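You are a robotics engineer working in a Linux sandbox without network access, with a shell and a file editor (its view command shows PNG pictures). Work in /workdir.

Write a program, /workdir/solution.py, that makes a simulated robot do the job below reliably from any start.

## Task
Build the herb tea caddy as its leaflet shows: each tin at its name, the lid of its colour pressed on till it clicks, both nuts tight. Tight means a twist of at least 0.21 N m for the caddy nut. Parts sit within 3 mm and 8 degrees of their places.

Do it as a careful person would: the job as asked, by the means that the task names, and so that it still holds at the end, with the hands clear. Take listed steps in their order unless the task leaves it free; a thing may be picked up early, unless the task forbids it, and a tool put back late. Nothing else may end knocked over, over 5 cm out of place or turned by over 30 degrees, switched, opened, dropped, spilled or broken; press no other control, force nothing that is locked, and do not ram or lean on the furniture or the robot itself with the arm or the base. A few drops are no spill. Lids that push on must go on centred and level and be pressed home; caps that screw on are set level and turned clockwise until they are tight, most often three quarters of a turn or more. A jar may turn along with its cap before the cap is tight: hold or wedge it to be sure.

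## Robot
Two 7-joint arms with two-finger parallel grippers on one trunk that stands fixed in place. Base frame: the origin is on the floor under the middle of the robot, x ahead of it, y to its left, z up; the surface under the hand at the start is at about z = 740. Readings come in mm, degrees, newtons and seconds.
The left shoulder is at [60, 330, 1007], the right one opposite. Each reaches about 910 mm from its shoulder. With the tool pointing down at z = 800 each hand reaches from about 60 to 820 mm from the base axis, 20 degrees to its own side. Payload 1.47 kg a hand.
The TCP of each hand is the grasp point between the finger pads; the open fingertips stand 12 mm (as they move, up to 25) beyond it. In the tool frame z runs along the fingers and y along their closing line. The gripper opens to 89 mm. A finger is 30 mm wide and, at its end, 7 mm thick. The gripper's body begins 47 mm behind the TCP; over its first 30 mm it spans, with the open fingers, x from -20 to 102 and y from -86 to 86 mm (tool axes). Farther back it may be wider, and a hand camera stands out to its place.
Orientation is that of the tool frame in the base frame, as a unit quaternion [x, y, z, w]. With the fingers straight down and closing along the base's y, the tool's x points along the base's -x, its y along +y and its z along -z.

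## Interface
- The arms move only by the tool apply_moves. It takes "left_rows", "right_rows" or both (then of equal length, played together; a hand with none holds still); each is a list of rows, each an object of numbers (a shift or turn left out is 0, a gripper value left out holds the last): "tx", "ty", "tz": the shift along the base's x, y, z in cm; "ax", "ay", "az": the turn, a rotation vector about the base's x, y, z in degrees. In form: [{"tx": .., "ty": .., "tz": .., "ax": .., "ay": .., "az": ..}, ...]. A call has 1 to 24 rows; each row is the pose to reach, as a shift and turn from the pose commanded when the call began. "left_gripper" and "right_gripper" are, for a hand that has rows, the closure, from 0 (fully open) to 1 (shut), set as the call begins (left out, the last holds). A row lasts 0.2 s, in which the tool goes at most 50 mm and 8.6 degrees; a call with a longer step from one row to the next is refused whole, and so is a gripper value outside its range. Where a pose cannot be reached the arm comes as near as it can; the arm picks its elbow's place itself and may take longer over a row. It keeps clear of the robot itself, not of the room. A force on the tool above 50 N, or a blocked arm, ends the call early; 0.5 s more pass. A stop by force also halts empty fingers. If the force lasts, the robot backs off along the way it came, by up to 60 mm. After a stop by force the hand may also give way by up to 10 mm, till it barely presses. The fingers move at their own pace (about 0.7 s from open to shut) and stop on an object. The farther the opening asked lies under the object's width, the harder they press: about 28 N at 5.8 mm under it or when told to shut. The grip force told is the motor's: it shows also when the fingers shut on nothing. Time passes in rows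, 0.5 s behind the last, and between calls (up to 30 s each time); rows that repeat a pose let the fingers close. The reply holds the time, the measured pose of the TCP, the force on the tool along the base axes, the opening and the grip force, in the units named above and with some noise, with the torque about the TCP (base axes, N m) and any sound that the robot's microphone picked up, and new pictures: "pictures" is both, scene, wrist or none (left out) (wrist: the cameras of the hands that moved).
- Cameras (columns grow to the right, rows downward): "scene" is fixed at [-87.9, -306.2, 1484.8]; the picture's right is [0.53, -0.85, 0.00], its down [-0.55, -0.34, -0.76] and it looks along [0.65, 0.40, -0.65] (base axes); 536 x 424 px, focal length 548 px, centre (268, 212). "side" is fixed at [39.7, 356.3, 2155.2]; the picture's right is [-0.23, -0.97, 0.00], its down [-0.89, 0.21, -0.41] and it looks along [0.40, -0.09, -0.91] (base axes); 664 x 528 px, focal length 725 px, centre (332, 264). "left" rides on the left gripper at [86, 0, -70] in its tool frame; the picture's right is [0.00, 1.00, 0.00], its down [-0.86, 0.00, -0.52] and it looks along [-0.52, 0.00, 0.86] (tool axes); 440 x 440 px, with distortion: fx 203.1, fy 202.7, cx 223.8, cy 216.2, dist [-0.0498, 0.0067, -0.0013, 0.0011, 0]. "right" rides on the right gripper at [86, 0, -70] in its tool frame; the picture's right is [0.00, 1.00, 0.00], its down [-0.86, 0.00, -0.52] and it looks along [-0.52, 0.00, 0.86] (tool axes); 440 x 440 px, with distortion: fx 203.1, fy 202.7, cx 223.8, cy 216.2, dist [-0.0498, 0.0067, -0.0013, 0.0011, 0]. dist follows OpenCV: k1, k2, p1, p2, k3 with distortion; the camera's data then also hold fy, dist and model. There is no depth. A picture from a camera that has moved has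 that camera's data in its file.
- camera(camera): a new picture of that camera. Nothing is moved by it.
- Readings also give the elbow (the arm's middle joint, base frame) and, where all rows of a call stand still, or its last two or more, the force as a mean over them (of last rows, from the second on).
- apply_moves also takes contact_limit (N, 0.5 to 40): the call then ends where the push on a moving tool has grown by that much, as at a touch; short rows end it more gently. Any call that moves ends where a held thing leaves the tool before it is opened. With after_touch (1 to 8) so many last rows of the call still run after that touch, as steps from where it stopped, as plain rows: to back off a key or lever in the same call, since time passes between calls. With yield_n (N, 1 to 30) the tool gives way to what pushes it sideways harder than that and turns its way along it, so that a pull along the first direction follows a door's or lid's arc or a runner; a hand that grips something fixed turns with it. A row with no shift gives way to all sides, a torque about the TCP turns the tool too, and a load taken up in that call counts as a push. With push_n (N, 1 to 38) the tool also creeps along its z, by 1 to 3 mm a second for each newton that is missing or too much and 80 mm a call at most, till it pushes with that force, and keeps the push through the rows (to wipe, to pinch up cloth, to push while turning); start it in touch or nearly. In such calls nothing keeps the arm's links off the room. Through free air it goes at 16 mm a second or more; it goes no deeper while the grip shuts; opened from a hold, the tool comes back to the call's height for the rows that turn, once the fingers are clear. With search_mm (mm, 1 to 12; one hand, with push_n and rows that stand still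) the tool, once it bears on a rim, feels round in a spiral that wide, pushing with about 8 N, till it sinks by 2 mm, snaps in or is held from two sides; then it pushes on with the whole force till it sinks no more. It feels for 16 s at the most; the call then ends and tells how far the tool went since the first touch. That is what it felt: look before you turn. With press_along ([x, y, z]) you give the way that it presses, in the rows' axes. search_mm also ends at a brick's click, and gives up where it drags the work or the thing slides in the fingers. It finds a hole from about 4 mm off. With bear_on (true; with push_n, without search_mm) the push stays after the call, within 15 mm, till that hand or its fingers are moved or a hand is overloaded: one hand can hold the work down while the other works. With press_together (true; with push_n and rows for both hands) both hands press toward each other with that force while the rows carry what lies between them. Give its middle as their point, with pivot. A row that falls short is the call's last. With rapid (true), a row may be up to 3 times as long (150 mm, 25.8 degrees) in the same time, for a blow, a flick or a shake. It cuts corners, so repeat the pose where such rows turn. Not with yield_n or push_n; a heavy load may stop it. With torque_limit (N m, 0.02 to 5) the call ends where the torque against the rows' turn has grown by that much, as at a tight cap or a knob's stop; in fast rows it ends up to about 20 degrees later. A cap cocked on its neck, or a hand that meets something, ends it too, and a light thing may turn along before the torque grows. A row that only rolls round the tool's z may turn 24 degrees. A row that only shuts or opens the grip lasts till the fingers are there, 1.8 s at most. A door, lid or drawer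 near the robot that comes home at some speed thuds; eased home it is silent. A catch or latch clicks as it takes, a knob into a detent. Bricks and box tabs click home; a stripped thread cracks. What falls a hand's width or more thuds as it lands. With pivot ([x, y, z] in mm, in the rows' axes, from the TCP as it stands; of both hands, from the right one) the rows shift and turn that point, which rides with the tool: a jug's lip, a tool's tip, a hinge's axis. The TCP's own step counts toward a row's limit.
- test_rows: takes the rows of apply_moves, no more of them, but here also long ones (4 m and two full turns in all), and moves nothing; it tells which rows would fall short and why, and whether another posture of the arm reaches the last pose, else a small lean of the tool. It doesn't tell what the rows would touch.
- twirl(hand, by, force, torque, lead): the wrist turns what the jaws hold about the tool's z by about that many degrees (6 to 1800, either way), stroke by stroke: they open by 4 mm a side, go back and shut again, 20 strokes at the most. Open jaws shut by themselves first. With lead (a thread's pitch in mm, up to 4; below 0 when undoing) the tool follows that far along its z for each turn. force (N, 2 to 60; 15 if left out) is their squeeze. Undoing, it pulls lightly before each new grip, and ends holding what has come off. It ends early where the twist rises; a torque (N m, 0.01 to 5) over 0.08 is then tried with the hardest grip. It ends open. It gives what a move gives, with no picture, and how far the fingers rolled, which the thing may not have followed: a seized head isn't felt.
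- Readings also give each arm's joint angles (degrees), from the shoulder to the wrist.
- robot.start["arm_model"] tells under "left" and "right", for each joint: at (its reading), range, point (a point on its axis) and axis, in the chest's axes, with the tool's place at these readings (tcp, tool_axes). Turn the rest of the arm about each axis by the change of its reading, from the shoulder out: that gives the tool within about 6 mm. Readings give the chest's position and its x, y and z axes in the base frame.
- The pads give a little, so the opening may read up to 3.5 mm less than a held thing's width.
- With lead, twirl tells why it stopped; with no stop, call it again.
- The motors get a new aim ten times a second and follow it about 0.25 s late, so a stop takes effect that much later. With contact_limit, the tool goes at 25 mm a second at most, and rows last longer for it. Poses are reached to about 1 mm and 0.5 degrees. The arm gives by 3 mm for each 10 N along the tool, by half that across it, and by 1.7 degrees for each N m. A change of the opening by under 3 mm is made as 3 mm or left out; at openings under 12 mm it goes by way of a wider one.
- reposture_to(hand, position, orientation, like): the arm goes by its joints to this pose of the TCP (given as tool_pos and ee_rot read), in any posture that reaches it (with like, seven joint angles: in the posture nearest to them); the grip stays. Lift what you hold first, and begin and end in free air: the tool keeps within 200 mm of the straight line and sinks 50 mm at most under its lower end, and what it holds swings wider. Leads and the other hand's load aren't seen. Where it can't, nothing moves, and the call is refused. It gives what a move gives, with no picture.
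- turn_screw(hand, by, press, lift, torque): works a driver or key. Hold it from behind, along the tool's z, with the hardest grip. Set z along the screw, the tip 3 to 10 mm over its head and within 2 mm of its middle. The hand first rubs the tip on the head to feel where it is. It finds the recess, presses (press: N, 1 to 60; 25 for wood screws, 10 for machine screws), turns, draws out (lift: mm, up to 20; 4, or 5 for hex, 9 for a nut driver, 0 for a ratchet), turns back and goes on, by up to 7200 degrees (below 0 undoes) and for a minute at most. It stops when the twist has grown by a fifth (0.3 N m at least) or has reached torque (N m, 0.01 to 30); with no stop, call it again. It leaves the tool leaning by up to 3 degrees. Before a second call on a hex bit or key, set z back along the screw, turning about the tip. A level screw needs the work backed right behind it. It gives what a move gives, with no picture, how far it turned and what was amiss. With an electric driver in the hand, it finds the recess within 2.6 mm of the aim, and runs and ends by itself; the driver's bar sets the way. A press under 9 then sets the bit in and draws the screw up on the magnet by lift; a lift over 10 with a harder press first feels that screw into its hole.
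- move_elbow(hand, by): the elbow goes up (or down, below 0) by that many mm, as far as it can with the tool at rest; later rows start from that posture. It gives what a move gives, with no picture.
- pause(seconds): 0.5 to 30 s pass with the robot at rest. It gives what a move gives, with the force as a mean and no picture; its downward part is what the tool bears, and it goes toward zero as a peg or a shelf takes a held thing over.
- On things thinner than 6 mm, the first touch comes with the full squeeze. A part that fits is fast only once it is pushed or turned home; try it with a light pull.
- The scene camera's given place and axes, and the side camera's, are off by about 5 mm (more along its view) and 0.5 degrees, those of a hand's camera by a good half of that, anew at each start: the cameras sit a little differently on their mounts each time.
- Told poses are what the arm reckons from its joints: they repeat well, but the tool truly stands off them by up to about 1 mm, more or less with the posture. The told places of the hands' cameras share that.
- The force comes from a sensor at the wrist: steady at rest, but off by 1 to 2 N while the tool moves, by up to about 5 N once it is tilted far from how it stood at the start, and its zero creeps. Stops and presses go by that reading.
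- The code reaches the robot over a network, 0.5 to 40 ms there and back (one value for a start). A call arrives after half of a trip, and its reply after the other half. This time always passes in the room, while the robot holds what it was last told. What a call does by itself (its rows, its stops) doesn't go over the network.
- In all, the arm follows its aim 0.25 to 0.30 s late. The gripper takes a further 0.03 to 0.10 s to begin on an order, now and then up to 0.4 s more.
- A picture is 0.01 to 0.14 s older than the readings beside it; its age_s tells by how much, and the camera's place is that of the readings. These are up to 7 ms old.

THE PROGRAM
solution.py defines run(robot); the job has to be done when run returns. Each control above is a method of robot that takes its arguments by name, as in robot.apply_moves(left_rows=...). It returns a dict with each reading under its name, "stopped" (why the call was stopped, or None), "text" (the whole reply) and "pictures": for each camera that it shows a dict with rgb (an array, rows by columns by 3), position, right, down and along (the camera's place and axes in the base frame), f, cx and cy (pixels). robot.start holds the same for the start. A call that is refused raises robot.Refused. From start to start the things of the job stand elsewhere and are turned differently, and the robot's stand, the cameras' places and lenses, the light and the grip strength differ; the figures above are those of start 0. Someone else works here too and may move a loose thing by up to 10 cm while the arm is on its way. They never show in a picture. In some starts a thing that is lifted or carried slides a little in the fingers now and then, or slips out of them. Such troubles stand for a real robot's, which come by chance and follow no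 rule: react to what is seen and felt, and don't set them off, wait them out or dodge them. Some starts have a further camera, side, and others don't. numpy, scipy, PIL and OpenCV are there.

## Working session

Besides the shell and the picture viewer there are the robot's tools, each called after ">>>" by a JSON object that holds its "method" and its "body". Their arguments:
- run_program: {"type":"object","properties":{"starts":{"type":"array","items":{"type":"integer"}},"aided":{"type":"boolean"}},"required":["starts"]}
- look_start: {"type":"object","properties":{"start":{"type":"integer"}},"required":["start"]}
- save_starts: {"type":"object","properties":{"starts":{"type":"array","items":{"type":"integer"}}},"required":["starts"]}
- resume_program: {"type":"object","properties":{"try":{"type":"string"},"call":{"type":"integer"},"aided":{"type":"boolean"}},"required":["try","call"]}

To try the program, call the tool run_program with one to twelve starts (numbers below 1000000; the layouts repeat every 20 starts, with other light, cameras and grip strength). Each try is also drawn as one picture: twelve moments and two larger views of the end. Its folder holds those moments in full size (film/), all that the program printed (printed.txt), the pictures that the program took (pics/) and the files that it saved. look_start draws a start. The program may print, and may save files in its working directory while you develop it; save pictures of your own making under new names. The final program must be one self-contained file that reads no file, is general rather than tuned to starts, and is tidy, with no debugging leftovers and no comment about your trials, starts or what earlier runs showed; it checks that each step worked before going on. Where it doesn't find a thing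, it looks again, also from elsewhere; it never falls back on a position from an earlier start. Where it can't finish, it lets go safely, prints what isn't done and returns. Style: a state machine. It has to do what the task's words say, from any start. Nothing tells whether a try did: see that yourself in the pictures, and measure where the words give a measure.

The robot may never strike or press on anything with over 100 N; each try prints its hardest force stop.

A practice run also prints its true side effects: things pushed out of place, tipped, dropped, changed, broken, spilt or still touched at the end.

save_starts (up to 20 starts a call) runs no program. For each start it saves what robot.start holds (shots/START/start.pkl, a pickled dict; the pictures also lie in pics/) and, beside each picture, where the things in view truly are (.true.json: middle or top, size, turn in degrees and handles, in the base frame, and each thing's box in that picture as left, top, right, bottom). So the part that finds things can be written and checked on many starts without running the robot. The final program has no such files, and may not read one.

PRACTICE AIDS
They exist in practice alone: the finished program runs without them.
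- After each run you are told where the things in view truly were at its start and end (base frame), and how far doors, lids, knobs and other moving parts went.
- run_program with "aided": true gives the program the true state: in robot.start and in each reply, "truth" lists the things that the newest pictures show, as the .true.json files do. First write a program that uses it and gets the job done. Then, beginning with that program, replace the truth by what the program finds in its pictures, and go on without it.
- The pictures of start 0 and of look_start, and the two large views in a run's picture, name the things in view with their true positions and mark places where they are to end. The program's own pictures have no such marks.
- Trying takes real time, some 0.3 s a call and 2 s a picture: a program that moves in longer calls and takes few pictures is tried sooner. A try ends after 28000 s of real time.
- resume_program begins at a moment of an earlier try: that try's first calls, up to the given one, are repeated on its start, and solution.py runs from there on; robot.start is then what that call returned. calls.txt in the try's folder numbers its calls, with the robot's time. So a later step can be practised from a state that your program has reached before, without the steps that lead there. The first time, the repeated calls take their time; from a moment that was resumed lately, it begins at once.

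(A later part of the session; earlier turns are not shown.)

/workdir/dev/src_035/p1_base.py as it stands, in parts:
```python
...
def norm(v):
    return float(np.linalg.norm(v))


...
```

>>> {"method": "run_program", "body": {"starts": [101,103,111,104,106,108], "aided": true}}

```text
start 101: the program ran to its end; ended at 1402 s after 811 calls; force stops 0; side effects: none; picture: runs/035_start101/film.png
truly, at the start (base frame, mm): herb caddy box middle [559.0, 239.0, 774.0], turned -166.0 degrees; long divider middle [537.0, 510.0, 767.0], turned -88.0 degrees; cross divider middle [615.0, 585.0, 767.0], turned -88.0 degrees; cross divider middle [620.0, 441.0, 767.0], turned -88.0 degrees; chamomile tin middle [730.0, -195.0, 779.0], turned -49.0 degrees; mint tin middle [783.0, -93.0, 770.0], turned 167.0 degrees; horchata tin middle [688.0, -40.0, 779.0], turned -163.0 degrees; aniseed tin middle [642.0, -215.0, 779.0], turned -60.0 degrees; guayusa tin middle [623.0, -100.0, 779.0], turned -90.0 degrees; verbena tin middle [623.0, -18.0, 779.0], turned -90.0 degrees; caddy handle middle [702.0, 517.0, 790.0], turned -88.0 degrees; yellow tin lid middle [465.0, -243.0, 753.0], turned -74.0 degrees; green tin lid middle [465.0, -100.0, 756.0], turned -90.0 degrees; pink tin lid middle [465.0, -18.0, 756.0], turned -90.0 degrees; blue tin lid middle [544.0, -257.0, 747.0], turned 5.0 degrees; purple tin lid middle [543.0, -100.0, 756.0], turned -90.0 degrees
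truly, at the end (base frame, mm): herb caddy box middle [558.0, 241.0, 774.0], turned -167.0 degrees; long divider middle [558.0, 241.0, 770.0], turned -167.0 degrees; cross divider middle [529.0, 234.0, 770.0], turned 103.0 degrees; cross divider middle [587.0, 248.0, 770.0], turned 103.0 degrees; chamomile tin middle [625.0, 225.0, 782.0], turned 24.0 degrees; mint tin middle [566.0, 211.0, 782.0], turned -155.0 degrees; horchata tin middle [508.0, 197.0, 782.0], turned -150.0 degrees; aniseed tin middle [610.0, 284.0, 782.0], turned 53.0 degrees; guayusa tin middle [551.0, 269.0, 782.0], turned -96.0 degrees; verbena tin middle [494.0, 256.0, 782.0], turned -133.0 degrees; caddy handle middle [559.0, 240.0, 831.0], turned -167.0 degrees; yellow tin lid middle [625.0, 225.0, 811.0], turned 73.0 degrees; green tin lid middle [566.0, 211.0, 811.0], turned -107.0 degrees; pink tin lid middle [508.0, 197.0, 811.0], turned -121.0 degrees; blue tin lid middle [610.0, 284.0, 811.0], turned 66.0 degrees; purple tin lid middle [551.0, 269.0, 811.0], turned -17.0 degrees
                                                                                                                                                                                                                                                                                                                                                                                                                                                                                                                                                                                                                                                                                                                                                                                                                                                                                                                                                                                                                                                                                                                                                                                                                                                                                                                                                                      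                                                                                                                                                                                                                                                                                                                                                                                                                                                                                                                                                                                                                                                                                                                                                                                                                                                                                                                                                                                                                                                      
J [ 44.4  62.6  28.5 161.4  27.4  87.9 118.3] rss 396 MB
SUMMARY calls 811 pics 134 clock 1402 cpu 117 searches 0; skipped None; miss None; not done []; troubles None

start 103: the program ran to its end; ended at 1200 s after 674 calls; force stops 0; side effects: none; picture: runs/035_start103/film.png
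truly, at the start (base frame, mm): herb caddy box middle [557.0, 243.0, 774.0], turned 169.0 degrees; long divider middle [530.0, 509.0, 767.0], turned -91.0 degrees; cross divider middle [611.0, 580.0, 767.0], turned -91.0 degrees; cross divider middle [609.0, 436.0, 767.0], turned -91.0 degrees; chamomile tin middle [767.0, -189.0, 774.0], turned -6.0 degrees; mint tin middle [762.0, -96.0, 775.0], turned -127.0 degrees; horchata tin middle [728.0, 16.0, 779.0], turned 92.0 degrees; aniseed tin middle [623.0, -160.0, 779.0], turned 176.0 degrees; guayusa tin middle [623.0, -100.0, 779.0], turned -90.0 degrees; verbena tin middle [623.0, -18.0, 779.0], turned -90.0 degrees; caddy handle middle [722.0, 578.0, 781.0], turned 114.0 degrees; yellow tin lid middle [410.0, -222.0, 752.0], turned 58.0 degrees; green tin lid middle [465.0, -131.0, 756.0], turned 22.0 degrees; pink tin lid middle [465.0, -18.0, 756.0], turned -90.0 degrees; blue tin lid middle [546.0, -226.0, 756.0], turned 155.0 degrees; purple tin lid middle [543.0, -100.0, 756.0], turned -90.0 degrees
truly, at the end (base frame, mm): herb caddy box middle [556.0, 245.0, 774.0], turned 170.0 degrees; long divider middle [557.0, 245.0, 770.0], turned 170.0 degrees; cross divider middle [527.0, 250.0, 770.0], turned -100.0 degrees; cross divider middle [586.0, 240.0, 770.0], turned -100.0 degrees; chamomile tin middle [611.0, 205.0, 782.0], turned 58.0 degrees; mint tin middle [551.0, 215.0, 782.0], turned -78.0 degrees; horchata tin middle [492.0, 227.0, 782.0], turned 142.0 degrees; aniseed tin middle [621.0, 263.0, 782.0], turned -179.0 degrees; guayusa tin middle [563.0, 275.0, 782.0], turned -85.0 degrees; verbena tin middle [503.0, 286.0, 782.0], turned 4.0 degrees; caddy handle middle [557.0, 246.0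, 831.0], turned 170.0 degrees; yellow tin lid middle [611.0, 205.0, 811.0], turned 32.0 degrees; green tin lid middle [551.0, 215.0, 811.0], turned -17.0 degrees; pink tin lid middle [492.0, 227.0, 811.0], turned -160.0 degrees; blue tin lid middle [621.0, 263.0, 811.0], turned 25.0 degrees; purple tin lid middle [563.0, 275.0, 811.0], turned -85.0 degrees
                                                                                                                                                                                                                                                                                                                                                                                                                                                                                                                                                                                                                                                                                                                                                                                                                                                                                                                                                                                                                                                                                                                                                                                                                                                                                                                                                                                                                                                                                                                                                                                                                                                                                                                                                                                                                                                                                                                                                                                                                                                                                                                        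                                                                                                                                                                                                                                                                                                    
J [ 63.3  67.3  31.4 162.6  20.7  87.1 132.6] rss 373 MB
SUMMARY calls 674 pics 112 clock 1200 cpu 108 searches 0; skipped None; miss None; not done []; troubles None

start 111: the program ran to its end; ended at 1514 s after 806 calls; force stops 0; side effects: none; picture: runs/035_start111/film.png
truly, at the start (base frame, mm): herb caddy box middle [609.0, 261.0, 774.0], turned -167.0 degrees; long divider middle [582.0, 571.0, 767.0], turned -92.0 degrees; cross divider middle [664.0, 640.0, 767.0], turned -92.0 degrees; cross divider middle [659.0, 496.0, 767.0], turned -92.0 degrees; chamomile tin middle [793.0, -147.0, 779.0], turned 19.0 degrees; mint tin middle [787.0, -31.0, 779.0], turned -61.0 degrees; horchata tin middle [743.0, 40.0, 779.0], turned 14.0 degrees; aniseed tin middle [679.0, -241.0, 763.0], turned 179.0 degrees; guayusa tin middle [676.0, -52.0, 779.0], turned -89.0 degrees; verbena tin middle [675.0, 30.0, 779.0], turned -89.0 degrees; caddy handle middle [725.0, 590.0, 790.0], turned -99.0 degrees; yellow tin lid middle [520.0, -192.0, 754.0], turned 177.0 degrees; green tin lid middle [518.0, -55.0, 756.0], turned -89.0 degrees; pink tin lid middle [517.0, 27.0, 756.0], turned -89.0 degrees; blue tin lid middle [596.0, -182.0, 756.0], turned -104.0 degrees; purple tin lid middle [596.0, -53.0, 756.0], turned -89.0 degrees
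truly, at the end (base frame, mm): herb caddy box middle [607.0, 263.0, 774.0], turned -168.0 degrees; long divider middle [607.0, 263.0, 770.0], turned -168.0 degrees; cross divider middle [636.0, 270.0, 770.0], turned 102.0 degrees; cross divider middle [577.0, 256.0, 770.0], turned 102.0 degrees; chamomile tin middle [672.0, 247.0, 782.0], turned 76.0 degrees; mint tin middle [614.0, 234.0, 782.0], turned -19.0 degrees; horchata tin middle [556.0, 222.0, 782.0], turned 87.0 degrees; aniseed tin middle [659.0, 306.0, 782.0], turned 15.0 degrees; guayusa tin middle [601.0, 292.0, 782.0], turned -91.0 degrees; verbena tin middle [542.0, 278.0, 782.0], turned -137.0 degrees; caddy handle middle [608.0, 263.0, 831.0], turned -168.0 degrees; yellow tin lid middle [672.0, 247.0, 811.0], turned -64.0 degrees; green tin lid middle [614.0, 234.0, 811.0], turned -46.0 degrees; pink tin lid middle [556.0, 222.0, 811.0], turned -107.0 degrees; blue tin lid middle [659.0, 306.0, 811.0], turned 179.0 degrees; purple tin lid middle [601.0, 292.0, 811.0], turned 117.0 degrees
                                                                                                                                                                                                                                                                                                                                                                                                                                                                                                                                                                                                                                                                                                                                                                                                                                                                                                                                                                                                                                                                                                                                                                                                                                                                                                                                                                        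                                                                                                                                                                                                                                                                                                                                                                                                                                                                                                                                                                                                                                                                                                                                                                                                                                                                                                                                                                                                            
J [ 55.7  69.   45.4 162.2 127.9  87.6 124.4] rss 399 MB
SUMMARY calls 806 pics 117 clock 1514 cpu 122 searches 0; skipped None; miss None; not done []; troubles ['first nut/tighten: it does not get tight']

start 104: the program ran to its end; ended at 1296 s after 698 calls; force stops 0; side effects: none; picture: runs/035_start104/film.png
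truly, at the start (base frame, mm): herb caddy box middle [553.0, 211.0, 774.0], turned 171.0 degrees; long divider middle [539.0, 565.0, 767.0], turned -92.0 degrees; cross divider middle [621.0, 634.0, 767.0], turned -92.0 degrees; cross divider middle [617.0, 490.0, 767.0], turned -92.0 degrees; chamomile tin middle [705.0, -132.0, 779.0], turned -90.0 degrees; mint tin middle [779.0, -67.0, 770.0], turned -38.0 degrees; horchata tin middle [705.0, 32.0, 779.0], turned -90.0 degrees; aniseed tin middle [623.0, -132.0, 779.0], turned -90.0 degrees; guayusa tin middle [623.0, -50.0, 779.0], turned -90.0 degrees; verbena tin middle [627.0, 55.0, 779.0], turned 92.0 degrees; caddy handle middle [713.0, 624.0, 786.0], turned -75.0 degrees; yellow tin lid middle [421.0, -200.0, 751.0], turned -127.0 degrees; green tin lid middle [465.0, -50.0, 756.0], turned -90.0 degrees; pink tin lid middle [465.0, 32.0, 756.0], turned -90.0 degrees; blue tin lid middle [545.0, -165.0, 756.0], turned -143.0 degrees; purple tin lid middle [545.0, -75.0, 756.0], turned -24.0 degrees
truly, at the end (base frame, mm): herb caddy box middle [552.0, 214.0, 774.0], turned 171.0 degrees; long divider middle [552.0, 213.0, 770.0], turned 171.0 degrees; cross divider middle [522.0, 218.0, 770.0], turned 81.0 degrees; cross divider middle [582.0, 209.0, 770.0], turned 81.0 degrees; chamomile tin middle [608.0, 174.0, 782.0], turned -90.0 degrees; mint tin middle [548.0, 183.0, 782.0], turned -1.0 degrees; horchata tin middle [488.0, 193.0, 782.0], turned -39.0 degrees; aniseed tin middle [615.0, 234.0, 782.0], turned -120.0 degrees; guayusa tin middle [557.0, 244.0, 782.0], turned -114.0 degrees; verbena tin middle [497.0, 251.0, 782.0], turned 23.0 degrees; caddy handle middle [552.0, 214.0, 831.0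], turned 171.0 degrees; yellow tin lid middle [608.0, 174.0, 811.0], turned -30.0 degrees; green tin lid middle [548.0, 183.0, 811.0], turned -97.0 degrees; pink tin lid middle [488.0, 193.0, 811.0], turned -144.0 degrees; blue tin lid middle [615.0, 234.0, 811.0], turned -137.0 degrees; purple tin lid middle [557.0, 244.0, 811.0], turned -3.0 degrees
                                                                                                                                                                                                                                                                                                                                                                                                                                                                                                                                                                                                                                                                                                                                                                                                                                                                                                                                                                                                                                                                                                                                                                                                                                                                                                                                                                                                                                                                                                                                                                                                                                                                                                                                                                                                                                                                                                                                                                                                                                                                                                                             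                                                                                                                                                                                                  
J [ 44.3  67.8  28.4 161.9  29.5  85.2 117. ] rss 397 MB
SUMMARY calls 698 pics 116 clock 1296 cpu 119 searches 2; skipped None; miss None; not done []; troubles ['blue tin/aim: the blue tin left the fingers', 'second nut/pick: it is not between the fingers']

start 106: the program ran to its end; ended at 1385 s after 767 calls; force stops 0; side effects: none; picture: runs/035_start106/film.png
truly, at the start (base frame, mm): herb caddy box middle [612.0, 166.0, 774.0], turned -15.0 degrees; long divider middle [590.0, 510.0, 767.0], turned -90.0 degrees; cross divider middle [670.0, 582.0, 767.0], turned -90.0 degrees; cross divider middle [670.0, 438.0, 767.0], turned -90.0 degrees; chamomile tin middle [830.0, -181.0, 770.0], turned -95.0 degrees; mint tin middle [834.0, -60.0, 770.0], turned 107.0 degrees; horchata tin middle [755.0, -18.0, 779.0], turned -90.0 degrees; aniseed tin middle [667.0, -270.0, 763.0], turned -179.0 degrees; guayusa tin middle [663.0, -111.0, 779.0], turned -135.0 degrees; verbena tin middle [685.0, -3.0, 779.0], turned 96.0 degrees; caddy handle middle [755.0, 587.0, 786.0], turned -70.0 degrees; yellow tin lid middle [515.0, -182.0, 756.0], turned -90.0 degrees; green tin lid middle [515.0, -100.0, 756.0], turned -90.0 degrees; pink tin lid middle [515.0, -18.0, 756.0], turned -90.0 degrees; blue tin lid middle [593.0, -182.0, 756.0], turned -90.0 degrees; purple tin lid middle [593.0, -100.0, 756.0], turned -90.0 degrees
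truly, at the end (base frame, mm): herb caddy box middle [612.0, 167.0, 774.0], turned -15.0 degrees; long divider middle [612.0, 167.0, 770.0], turned 165.0 degrees; cross divider middle [641.0, 160.0, 770.0], turned 75.0 degrees; cross divider middle [583.0, 175.0, 770.0], turned 75.0 degrees; chamomile tin middle [561.0, 211.0, 782.0], turned -6.0 degrees; mint tin middle [621.0, 195.0, 782.0], turned -173.0 degrees; horchata tin middle [678.0, 180.0, 782.0], turned -75.0 degrees; aniseed tin middle [546.0, 153.0, 782.0], turned 19.0 degrees; guayusa tin middle [604.0, 138.0, 782.0], turned -166.0 degrees; verbena tin middle [662.0, 123.0, 782.0], turned 172.0 degrees; caddy handle middle [612.0, 167.0, 831.0], turned -15.0 degrees; yellow tin lid middle [561.0, 211.0, 811.0], turned -163.0 degrees; green tin lid middle [621.0, 195.0, 811.0], turned 14.0 degrees; pink tin lid middle [678.0, 180.0, 811.0], turned -59.0 degrees; blue tin lid middle [546.0, 153.0, 811.0], turned -60.0 degrees; purple tin lid middle [604.0, 138.0, 811.0], turned 46.0 degrees
                                                                                                                                                                                                                                                                                                                                                                                                                                                                                                                                                                                                                                                                                                                                                                                                                                                                                                                                                                                                                                                                                                                                                                                                                                                                                                                                                                             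                                                                                                                                                                                                                                                                                                                                                                                                                                                                                                                                                                                                                                                                                                                                                                                                                                                                                                                                          
J [ 74.2  70.1  29.6 162.3 155.6  88.6 150.7] rss 397 MB
SUMMARY calls 767 pics 131 clock 1385 cpu 130 searches 1; skipped None; miss None; not done []; troubles ['green tin/pick: the fingers met something on the way down', 'green tin/locate: it is not where it was']

start 108: the program ran to its end; ended at 1466 s after 806 calls; force stops 0; side effects: none; picture: runs/035_start108/film.png
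truly, at the start (base frame, mm): herb caddy box middle [557.0, 171.0, 774.0], turned -20.0 degrees; long divider middle [540.0, 460.0, 767.0], turned -90.0 degrees; cross divider middle [620.0, 532.0, 767.0], turned -90.0 degrees; cross divider middle [620.0, 388.0, 767.0], turned -90.0 degrees; chamomile tin middle [705.0, -232.0, 779.0], turned -90.0 degrees; mint tin middle [794.0, -174.0, 763.0], turned -99.0 degrees; horchata tin middle [691.0, -47.0, 779.0], turned 18.0 degrees; aniseed tin middle [611.0, -262.0, 779.0], turned 170.0 degrees; guayusa tin middle [617.0, -187.0, 779.0], turned -173.0 degrees; verbena tin middle [623.0, -68.0, 779.0], turned -90.0 degrees; caddy handle middle [703.0, 546.0, 786.0], turned 91.0 degrees; yellow tin lid middle [445.0, -288.0, 753.0], turned -1.0 degrees; green tin lid middle [465.0, -150.0, 756.0], turned -90.0 degrees; pink tin lid middle [465.0, -68.0, 756.0], turned -90.0 degrees; blue tin lid middle [543.0, -232.0, 756.0], turned -90.0 degrees; purple tin lid middle [543.0, -150.0, 756.0], turned -90.0 degrees
truly, at the end (base frame, mm): herb caddy box middle [557.0, 174.0, 774.0], turned -20.0 degrees; long divider middle [557.0, 174.0, 770.0], turned 160.0 degrees; cross divider middle [529.0, 184.0, 770.0], turned -110.0 degrees; cross divider middle [585.0, 163.0, 770.0], turned -110.0 degrees; chamomile tin middle [511.0, 223.0, 782.0], turned -61.0 degrees; mint tin middle [567.0, 202.0, 782.0], turned 23.0 degrees; horchata tin middle [625.0, 180.0, 782.0], turned 28.0 degrees; aniseed tin middle [491.0, 166.0, 782.0], turned 166.0 degrees; guayusa tin middle [547.0, 146.0, 782.0], turned 156.0 degrees; verbena tin middle [603.0, 125.0, 782.0], turned -156.0 degrees; caddy handle middle [556.0, 174.0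, 831.0], turned -20.0 degrees; yellow tin lid middle [511.0, 223.0, 811.0], turned 176.0 degrees; green tin lid middle [567.0, 202.0, 811.0], turned -96.0 degrees; pink tin lid middle [625.0, 180.0, 811.0], turned 175.0 degrees; blue tin lid middle [491.0, 166.0, 811.0], turned -79.0 degrees; purple tin lid middle [547.0, 146.0, 811.0], turned -125.0 degrees
                                                                                                                                                                                                                                                                                                                                                                                                                                                                                                                                                                                                                                                                                                                                                                                                                                                                                                                                                                                                                                                                                                                                                                                                                                                                                                                                                                                                                                                                                                                                                                                                                                                                                                                                                                                                                                                                                                                                                                                                                                                                                                                      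                                                                                                                                                                                                                                                                                                      
J [172.5  65.3 148.4 161.6  99.3  94.1 161. ] rss 397 MB
SUMMARY calls 806 pics 122 clock 1466 cpu 117 searches 0; skipped None; miss None; not done []; troubles None
```

```bash
cd /workdir && cat > dev/chk.py <<'E'
"""python dev/chk.py  <<< lines: tag bx by yaw | yellow green pink blue purple orange (x y each) | handle x y"""
import sys, math, numpy as np
C=[(-60,30),(0,30),(60,30),(-60,-30),(0,-30),(60,-30)]
for l in sys.stdin:
    w=l.replace('|',' ').replace(',',' ').split()
    if not w: continue
    v=list(map(float,w[1:])); b=np.array(v[:2]); a=math.radians(v[2]); R=np.array([[math.cos(a),-math.sin(a)],[math.sin(a),math.cos(a)]])
    d=[np.linalg.norm(np.array(v[3+2*i:5+2*i])-b-R@C[i]) for i in range(6)]
    print(w[0],' '.join('%.1f'%x for x in d),'handle %.1f'%np.linalg.norm(np.array(v[15:17])-b) if len(v)>15 else '')
E
python dev/chk.py <<'E'
101 558 241 -167 | 625 225 566 211 508 197 610 284 551 269 494 256 | 559 240
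103 556 245 170 | 611 205 551 215 492 227 621 263 563 275 503 286 | 557 246
111 607 263 -168 | 672 247 614 234 556 222 659 306 601 292 542 278 | 608 263
104 552 214 171 | 608 174 548 183 488 193 615 234 557 244 497 251 | 552 214
106 612 167 -15 | 561 211 621 195 678 180 546 153 604 138 662 123 | 612 167
108 557 174 -20 | 511 223 567 202 625 180 491 166 547 146 603 125 | 556 174
E
W=170 ./lg 035_start111 'INSERT: first nut' 60
```

```text
101 1.8 1.5 2.1 0.4 1.3 1.4 handle 1.4
103 1.1 0.5 1.2 1.3 1.8 1.4 handle 1.4
111 0.9 0.8 1.7 1.3 0.4 1.9 handle 1.0
104 1.7 1.5 0.8 1.0 0.5 2.1 handle 0.0
106 1.0 1.6 0.5 0.6 0.2 0.5 handle 0.0
108 0.3 0.3 2.2 0.7 0.3 0.3 handle 1.0
INSERT: first nut  (t 832)
#487 l n4  -> [489.7 233.3 845.2|13.1/0.2] F[0.4, -0.3, -0.9] T0.01 g28.0/28 
#488 l n10 {cl2.5} -> [489.7 233.2 836.1|13.1/0.2] F[-0.8, -0.8, -0.7] T0.00 g28.0/28 row 7 TOUCH
#489 l n2 {'push_n': 6} -> [489.8 233.0 834.7|13.1/0.2] F[-4.0, 0.2, 8.0] T0.00 g28.0/28 
#490 l n2 {'push_n': 8, 'search_mm': 3.0} -> [488.7 233.0 829.4|13.1/0.6] F[0.2, -0.6, -0.3] T0.00 g27.5/28 the left tool went since the first touch: [-1.0, 0.0, -5.2]|ro
#491 l n2 {cl2.5} -> [488.7 233.0 829.4|13.1/0.7] F[0.4, -0.3, -0.1] T0.01 g27.5/28 row 2 TOUCH
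START_NUT: first nut  (t 839)
#492 l n7 {'push_n': 4} -> [488.8 233.0 829.4|-13.7/0.6] F[-2.3, 0.5, 4.5] T0.03 g27.5/28 
TIGHTEN: first nut  (t 841)
#493 l n5 {gr0.61} -> [489.1 233.5 826.1|40.2/0.0] F[0.0, 0.4, -0.6] T0.00 g34.8/0 
#494 l n5 {'torque_limit': 0.3, gr1.0} -> [488.8 232.8 825.8|-13.7/0.0] F[-1.6, -0.3, 2.4] T0.03 g27.2/28 
#495 l n5 {gr0.61} -> [489.0 232.8 825.6|40.1/0.1] F[-0.3, -0.2, -0.5] T0.00 g34.0/0 
#496 l n5 {'torque_limit': 0.3, gr1.0} -> [488.9 232.8 825.3|-14.3/0.1] F[-1.1, 0.1, 2.0] T0.03 g27.5/28 
#497 l n5 {gr0.61} -> [489.0 232.5 825.1|40.1/0.3] F[-0.2, -0.3, -0.4] T0.00 g34.5/0 
#498 l n5 {'torque_limit': 0.3, gr1.0} -> [488.8 232.8 825.0|-14.3/0.2] F[-0.6, 0.6, 2.2] T0.03 g27.2/28 
#499 l n5 {gr0.61} -> [489.0 232.6 825.4|40.2/0.0] F[0.0, -0.1, -0.9] T0.00 g34.0/0 
#500 l n5 {'torque_limit': 0.3, gr1.0} -> [488.7 232.8 825.3|-14.3/0.1] F[-1.0, 0.2, 2.3] T0.03 g27.5/28 
#501 l n5 {gr0.61} -> [488.2 232.6 824.8|40.2/0.2] F[-0.3, -0.2, -1.0] T0.01 g34.5/0 
#502 l n5 {'torque_limit': 0.3, gr1.0} -> [488.2 233.1 824.7|-14.1/0.2] F[-0.7, 0.3, 2.0] T0.03 g27.2/28 
#503 l n5 {gr0.61} -> [488.4 232.9 824.9|40.0/0.3] F[-0.2, -0.4, -0.7] T0.01 g34.0/0 
#504 l n5 {'torque_limit': 0.3, gr1.0} -> [488.5 233.3 825.4|-14.3/0.1] F[-1.1, 0.0, 2.0] T0.02 g27.5/28 
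#505 l n5 {gr0.61} -> [488.8 233.6 824.4|40.1/0.2] F[0.1, -0.5, -0.7] T0.01 g34.5/0 
#506 l n5 {'torque_limit': 0.3, gr1.0} -> [489.1 233.4 824.4|-14.0/0.3] F[-0.6, -0.2, 1.4] T0.00 g27.2/28 
#507 l n5 {gr0.61} -> [489.2 233.2 825.2|40.2/0.1] F[0.1, -0.5, -0.6] T0.00 g34.5/0 
#508 l n5 {'torque_limit': 0.3, gr1.0} -> [489.0 233.3 825.1|-14.1/0.2] F[-0.8, 0.1, 1.8] T0.02 g27.5/28 
#509 l n5 {gr0.61} -> [488.6 233.0 824.7|40.2/0.1] F[-0.3, -0.6, -0.4] T0.00 g34.5/0 
#510 l n5 {'torque_limit': 0.3, gr1.0} -> [488.7 233.3 824.8|-14.1/0.2] F[-1.1, -0.3, 2.1] T0.01 g27.5/28 
#511 l n5 {gr0.61} -> [489.0 233.5 825.1|39.9/0.0] F[0.2, -0.2, -0.9] T0.01 g34.5/0 
#512 l n5 {'torque_limit': 0.3, gr1.0} -> [488.7 233.4 825.0|-14.3/0.0] F[-0.8, -0.1, 2.1] T0.03 g27.5/28 
#513 l n5 {gr0.61} -> [488.4 233.4 824.5|39.9/0.1] F[-0.2, -0.6, -0.4] T-0.01 g34.5/0 
#514 l n5 {'torque_limit': 0.3, gr1.0} -> [488.5 233.5 824.6|-14.1/0.3] F[-0.9, -0.1, 2.6] T0.01 g27.5/28 
#515 l n5 {gr0.61} -> [488.9 233.6 824.7|40.3/0.3] F[-0.3, 0.2, -0.7] T0.00 g34.5/0 
#516 l n5 {'torque_limit': 0.3, gr1.0} -> [489.2 233.2 824.7|-14.2/0.2] F[2.1, 0.6, 1.4] T0.02 g27.5/28 
#517 l n5 {gr0.61} -> [488.8 233.1 825.0|40.2/0.1] F[-0.2, -0.5, -0.2] T0.00 g34.5/0 
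#518 l n5 {'torque_limit': 0.3, gr1.0} -> [488.4 233.5 824.8|-14.0/0.1] F[-2.1, 2.1, 2.6] T0.01 g27.5/28 
#519 l n5 {gr0.61} -> [488.0 232.8 824.7|40.0/0.3] F[0.1, -0.5, -0.9] T0.01 g34.5/0 
#520 l n5 {'torque_limit': 0.3, gr1.0} -> [488.0 233.6 824.5|-14.4/0.1] F[-0.9, 0.3, 2.3] T0.03 g27.5/27 
#521 l n5 {gr0.61} -> [488.5 233.8 824.5|40.2/0.0] F[0.2, -0.6, -0.6] T0.00 g34.5/0 
#522 l n5 {'torque_limit': 0.3, gr1.0} -> [488.4 233.5 824.3|-14.0/0.1] F[2.3, 1.2, 1.7] T0.03 g27.5/28 
#523 l n5 {gr0.61} -> [488.6 233.6 825.1|40.1/0.0] F[0.0, 0.2, -0.6] T0.00 g34.5/0 
#524 l n5 {'torque_limit': 0.3, gr1.0} -> [488.8 233.5 825.0|-14.4/0.0] F[-0.8, -0.5, 2.0] T0.03 g27.5/28 
#525 l n5 {gr0.61} -> [489.0 233.4 825.1|40.2/0.1] F[-0.1, -0.2, -0.4] T0.01 g34.5/0 
#526 l n5 {'torque_limit': 0.3, gr1.0} -> [488.6 233.5 824.8|-14.5/0.3] F[-1.0, 0.3, 2.4] T0.03 g27.5/28 
#527 l n5 {gr0.61} -> [488.4 232.9 824.8|40.2/0.2] F[0.1, -0.3, -0.4] T0.00 g34.5/0 
#528 l n5 {'torque_limit': 0.3, gr1.0} -> [488.5 233.6 824.7|-14.4/0.2] F[-0.9, 0.0, 2.0] T0.03 g27.2/28 
#529 l n5 {gr0.61} -> [488.8 233.8 824.8|39.9/0.2] F[0.2, -0.4, -0.3] T0.00 g34.5/0 
#530 l n5 {'torque_limit': 0.3, gr1.0} -> [488.9 233.6 824.7|-14.3/0.1] F[-0.9, 0.0, 2.3] T0.03 g27.5/28 
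#531 l n5 {gr0.61} -> [489.6 233.7 825.0|39.9/0.1] F[-0.1, 0.0, -0.7] T0.00 g34.5/0 
#532 l n5 {'torque_limit': 0.3, gr1.0} -> [489.1 233.4 824.8|-14.0/0.1] F[-1.1, -0.2, 2.2] T0.03 g27.2/28 
#533 l n5 {gr0.61} -> [487.9 232.7 824.7|40.1/0.3] F[-0.2, -1.2, -1.2] T-0.01 g34.5/0 
#534 l n5 {'torque_limit': 0.3, gr1.0} -> [488.7 233.6 824.1|-14.3/0.0] F[-1.2, -0.1, 2.1] T0.03 g27.5/27 
#535 l n5 {gr0.61} -> [488.4 234.1 824.5|40.1/0.1] F[0.0, -0.3, -0.6] T0.00 g34.5/0 
#536 l n5 {'torque_limit': 0.3, gr1.0} -> [489.1 233.6 824.6|-14.3/0.0] F[-0.8, -0.7, 2.2] T0.03 g27.2/27 
#537 l n5 {gr0.61} -> [489.4 233.4 824.6|40.0/0.1] F[0.1, -0.7, -0.5] T0.01 g34.5/0 
#538 l n5 {'torque_limit': 0.3, gr1.0} -> [489.3 233.5 824.3|-14.1/0.1] F[-1.3, -0.7, 1.9] T0.02 g27.5/28 
#539 l n5 {gr0.61} -> [489.1 233.9 824.8|40.2/0.1] F[-0.1, -0.5, -0.5] T0.00 g34.8/0 
#540 l n5 {'torque_limit': 0.3, gr1.0} -> [489.2 233.2 824.5|-14.1/0.1] F[-1.2, -0.3, 2.2] T0.03 g27.2/28 
#541 l n5 {gr0.61} -> [489.1 232.8 824.6|40.2/0.3] F[-0.1, -0.5, -0.5] T0.00 g34.5/0 
#542 l n5 {'torque_limit': 0.3, gr1.0} -> [488.7 233.6 824.6|-14.3/0.3] F[-2.9, -0.8, 2.4] T0.02 g27.5/28 
#543 l n5 {gr0.61} -> [489.0 234.1 824.5|39.7/0.2] F[0.1, -0.6, -0.4] T0.00 g34.8/0 
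```

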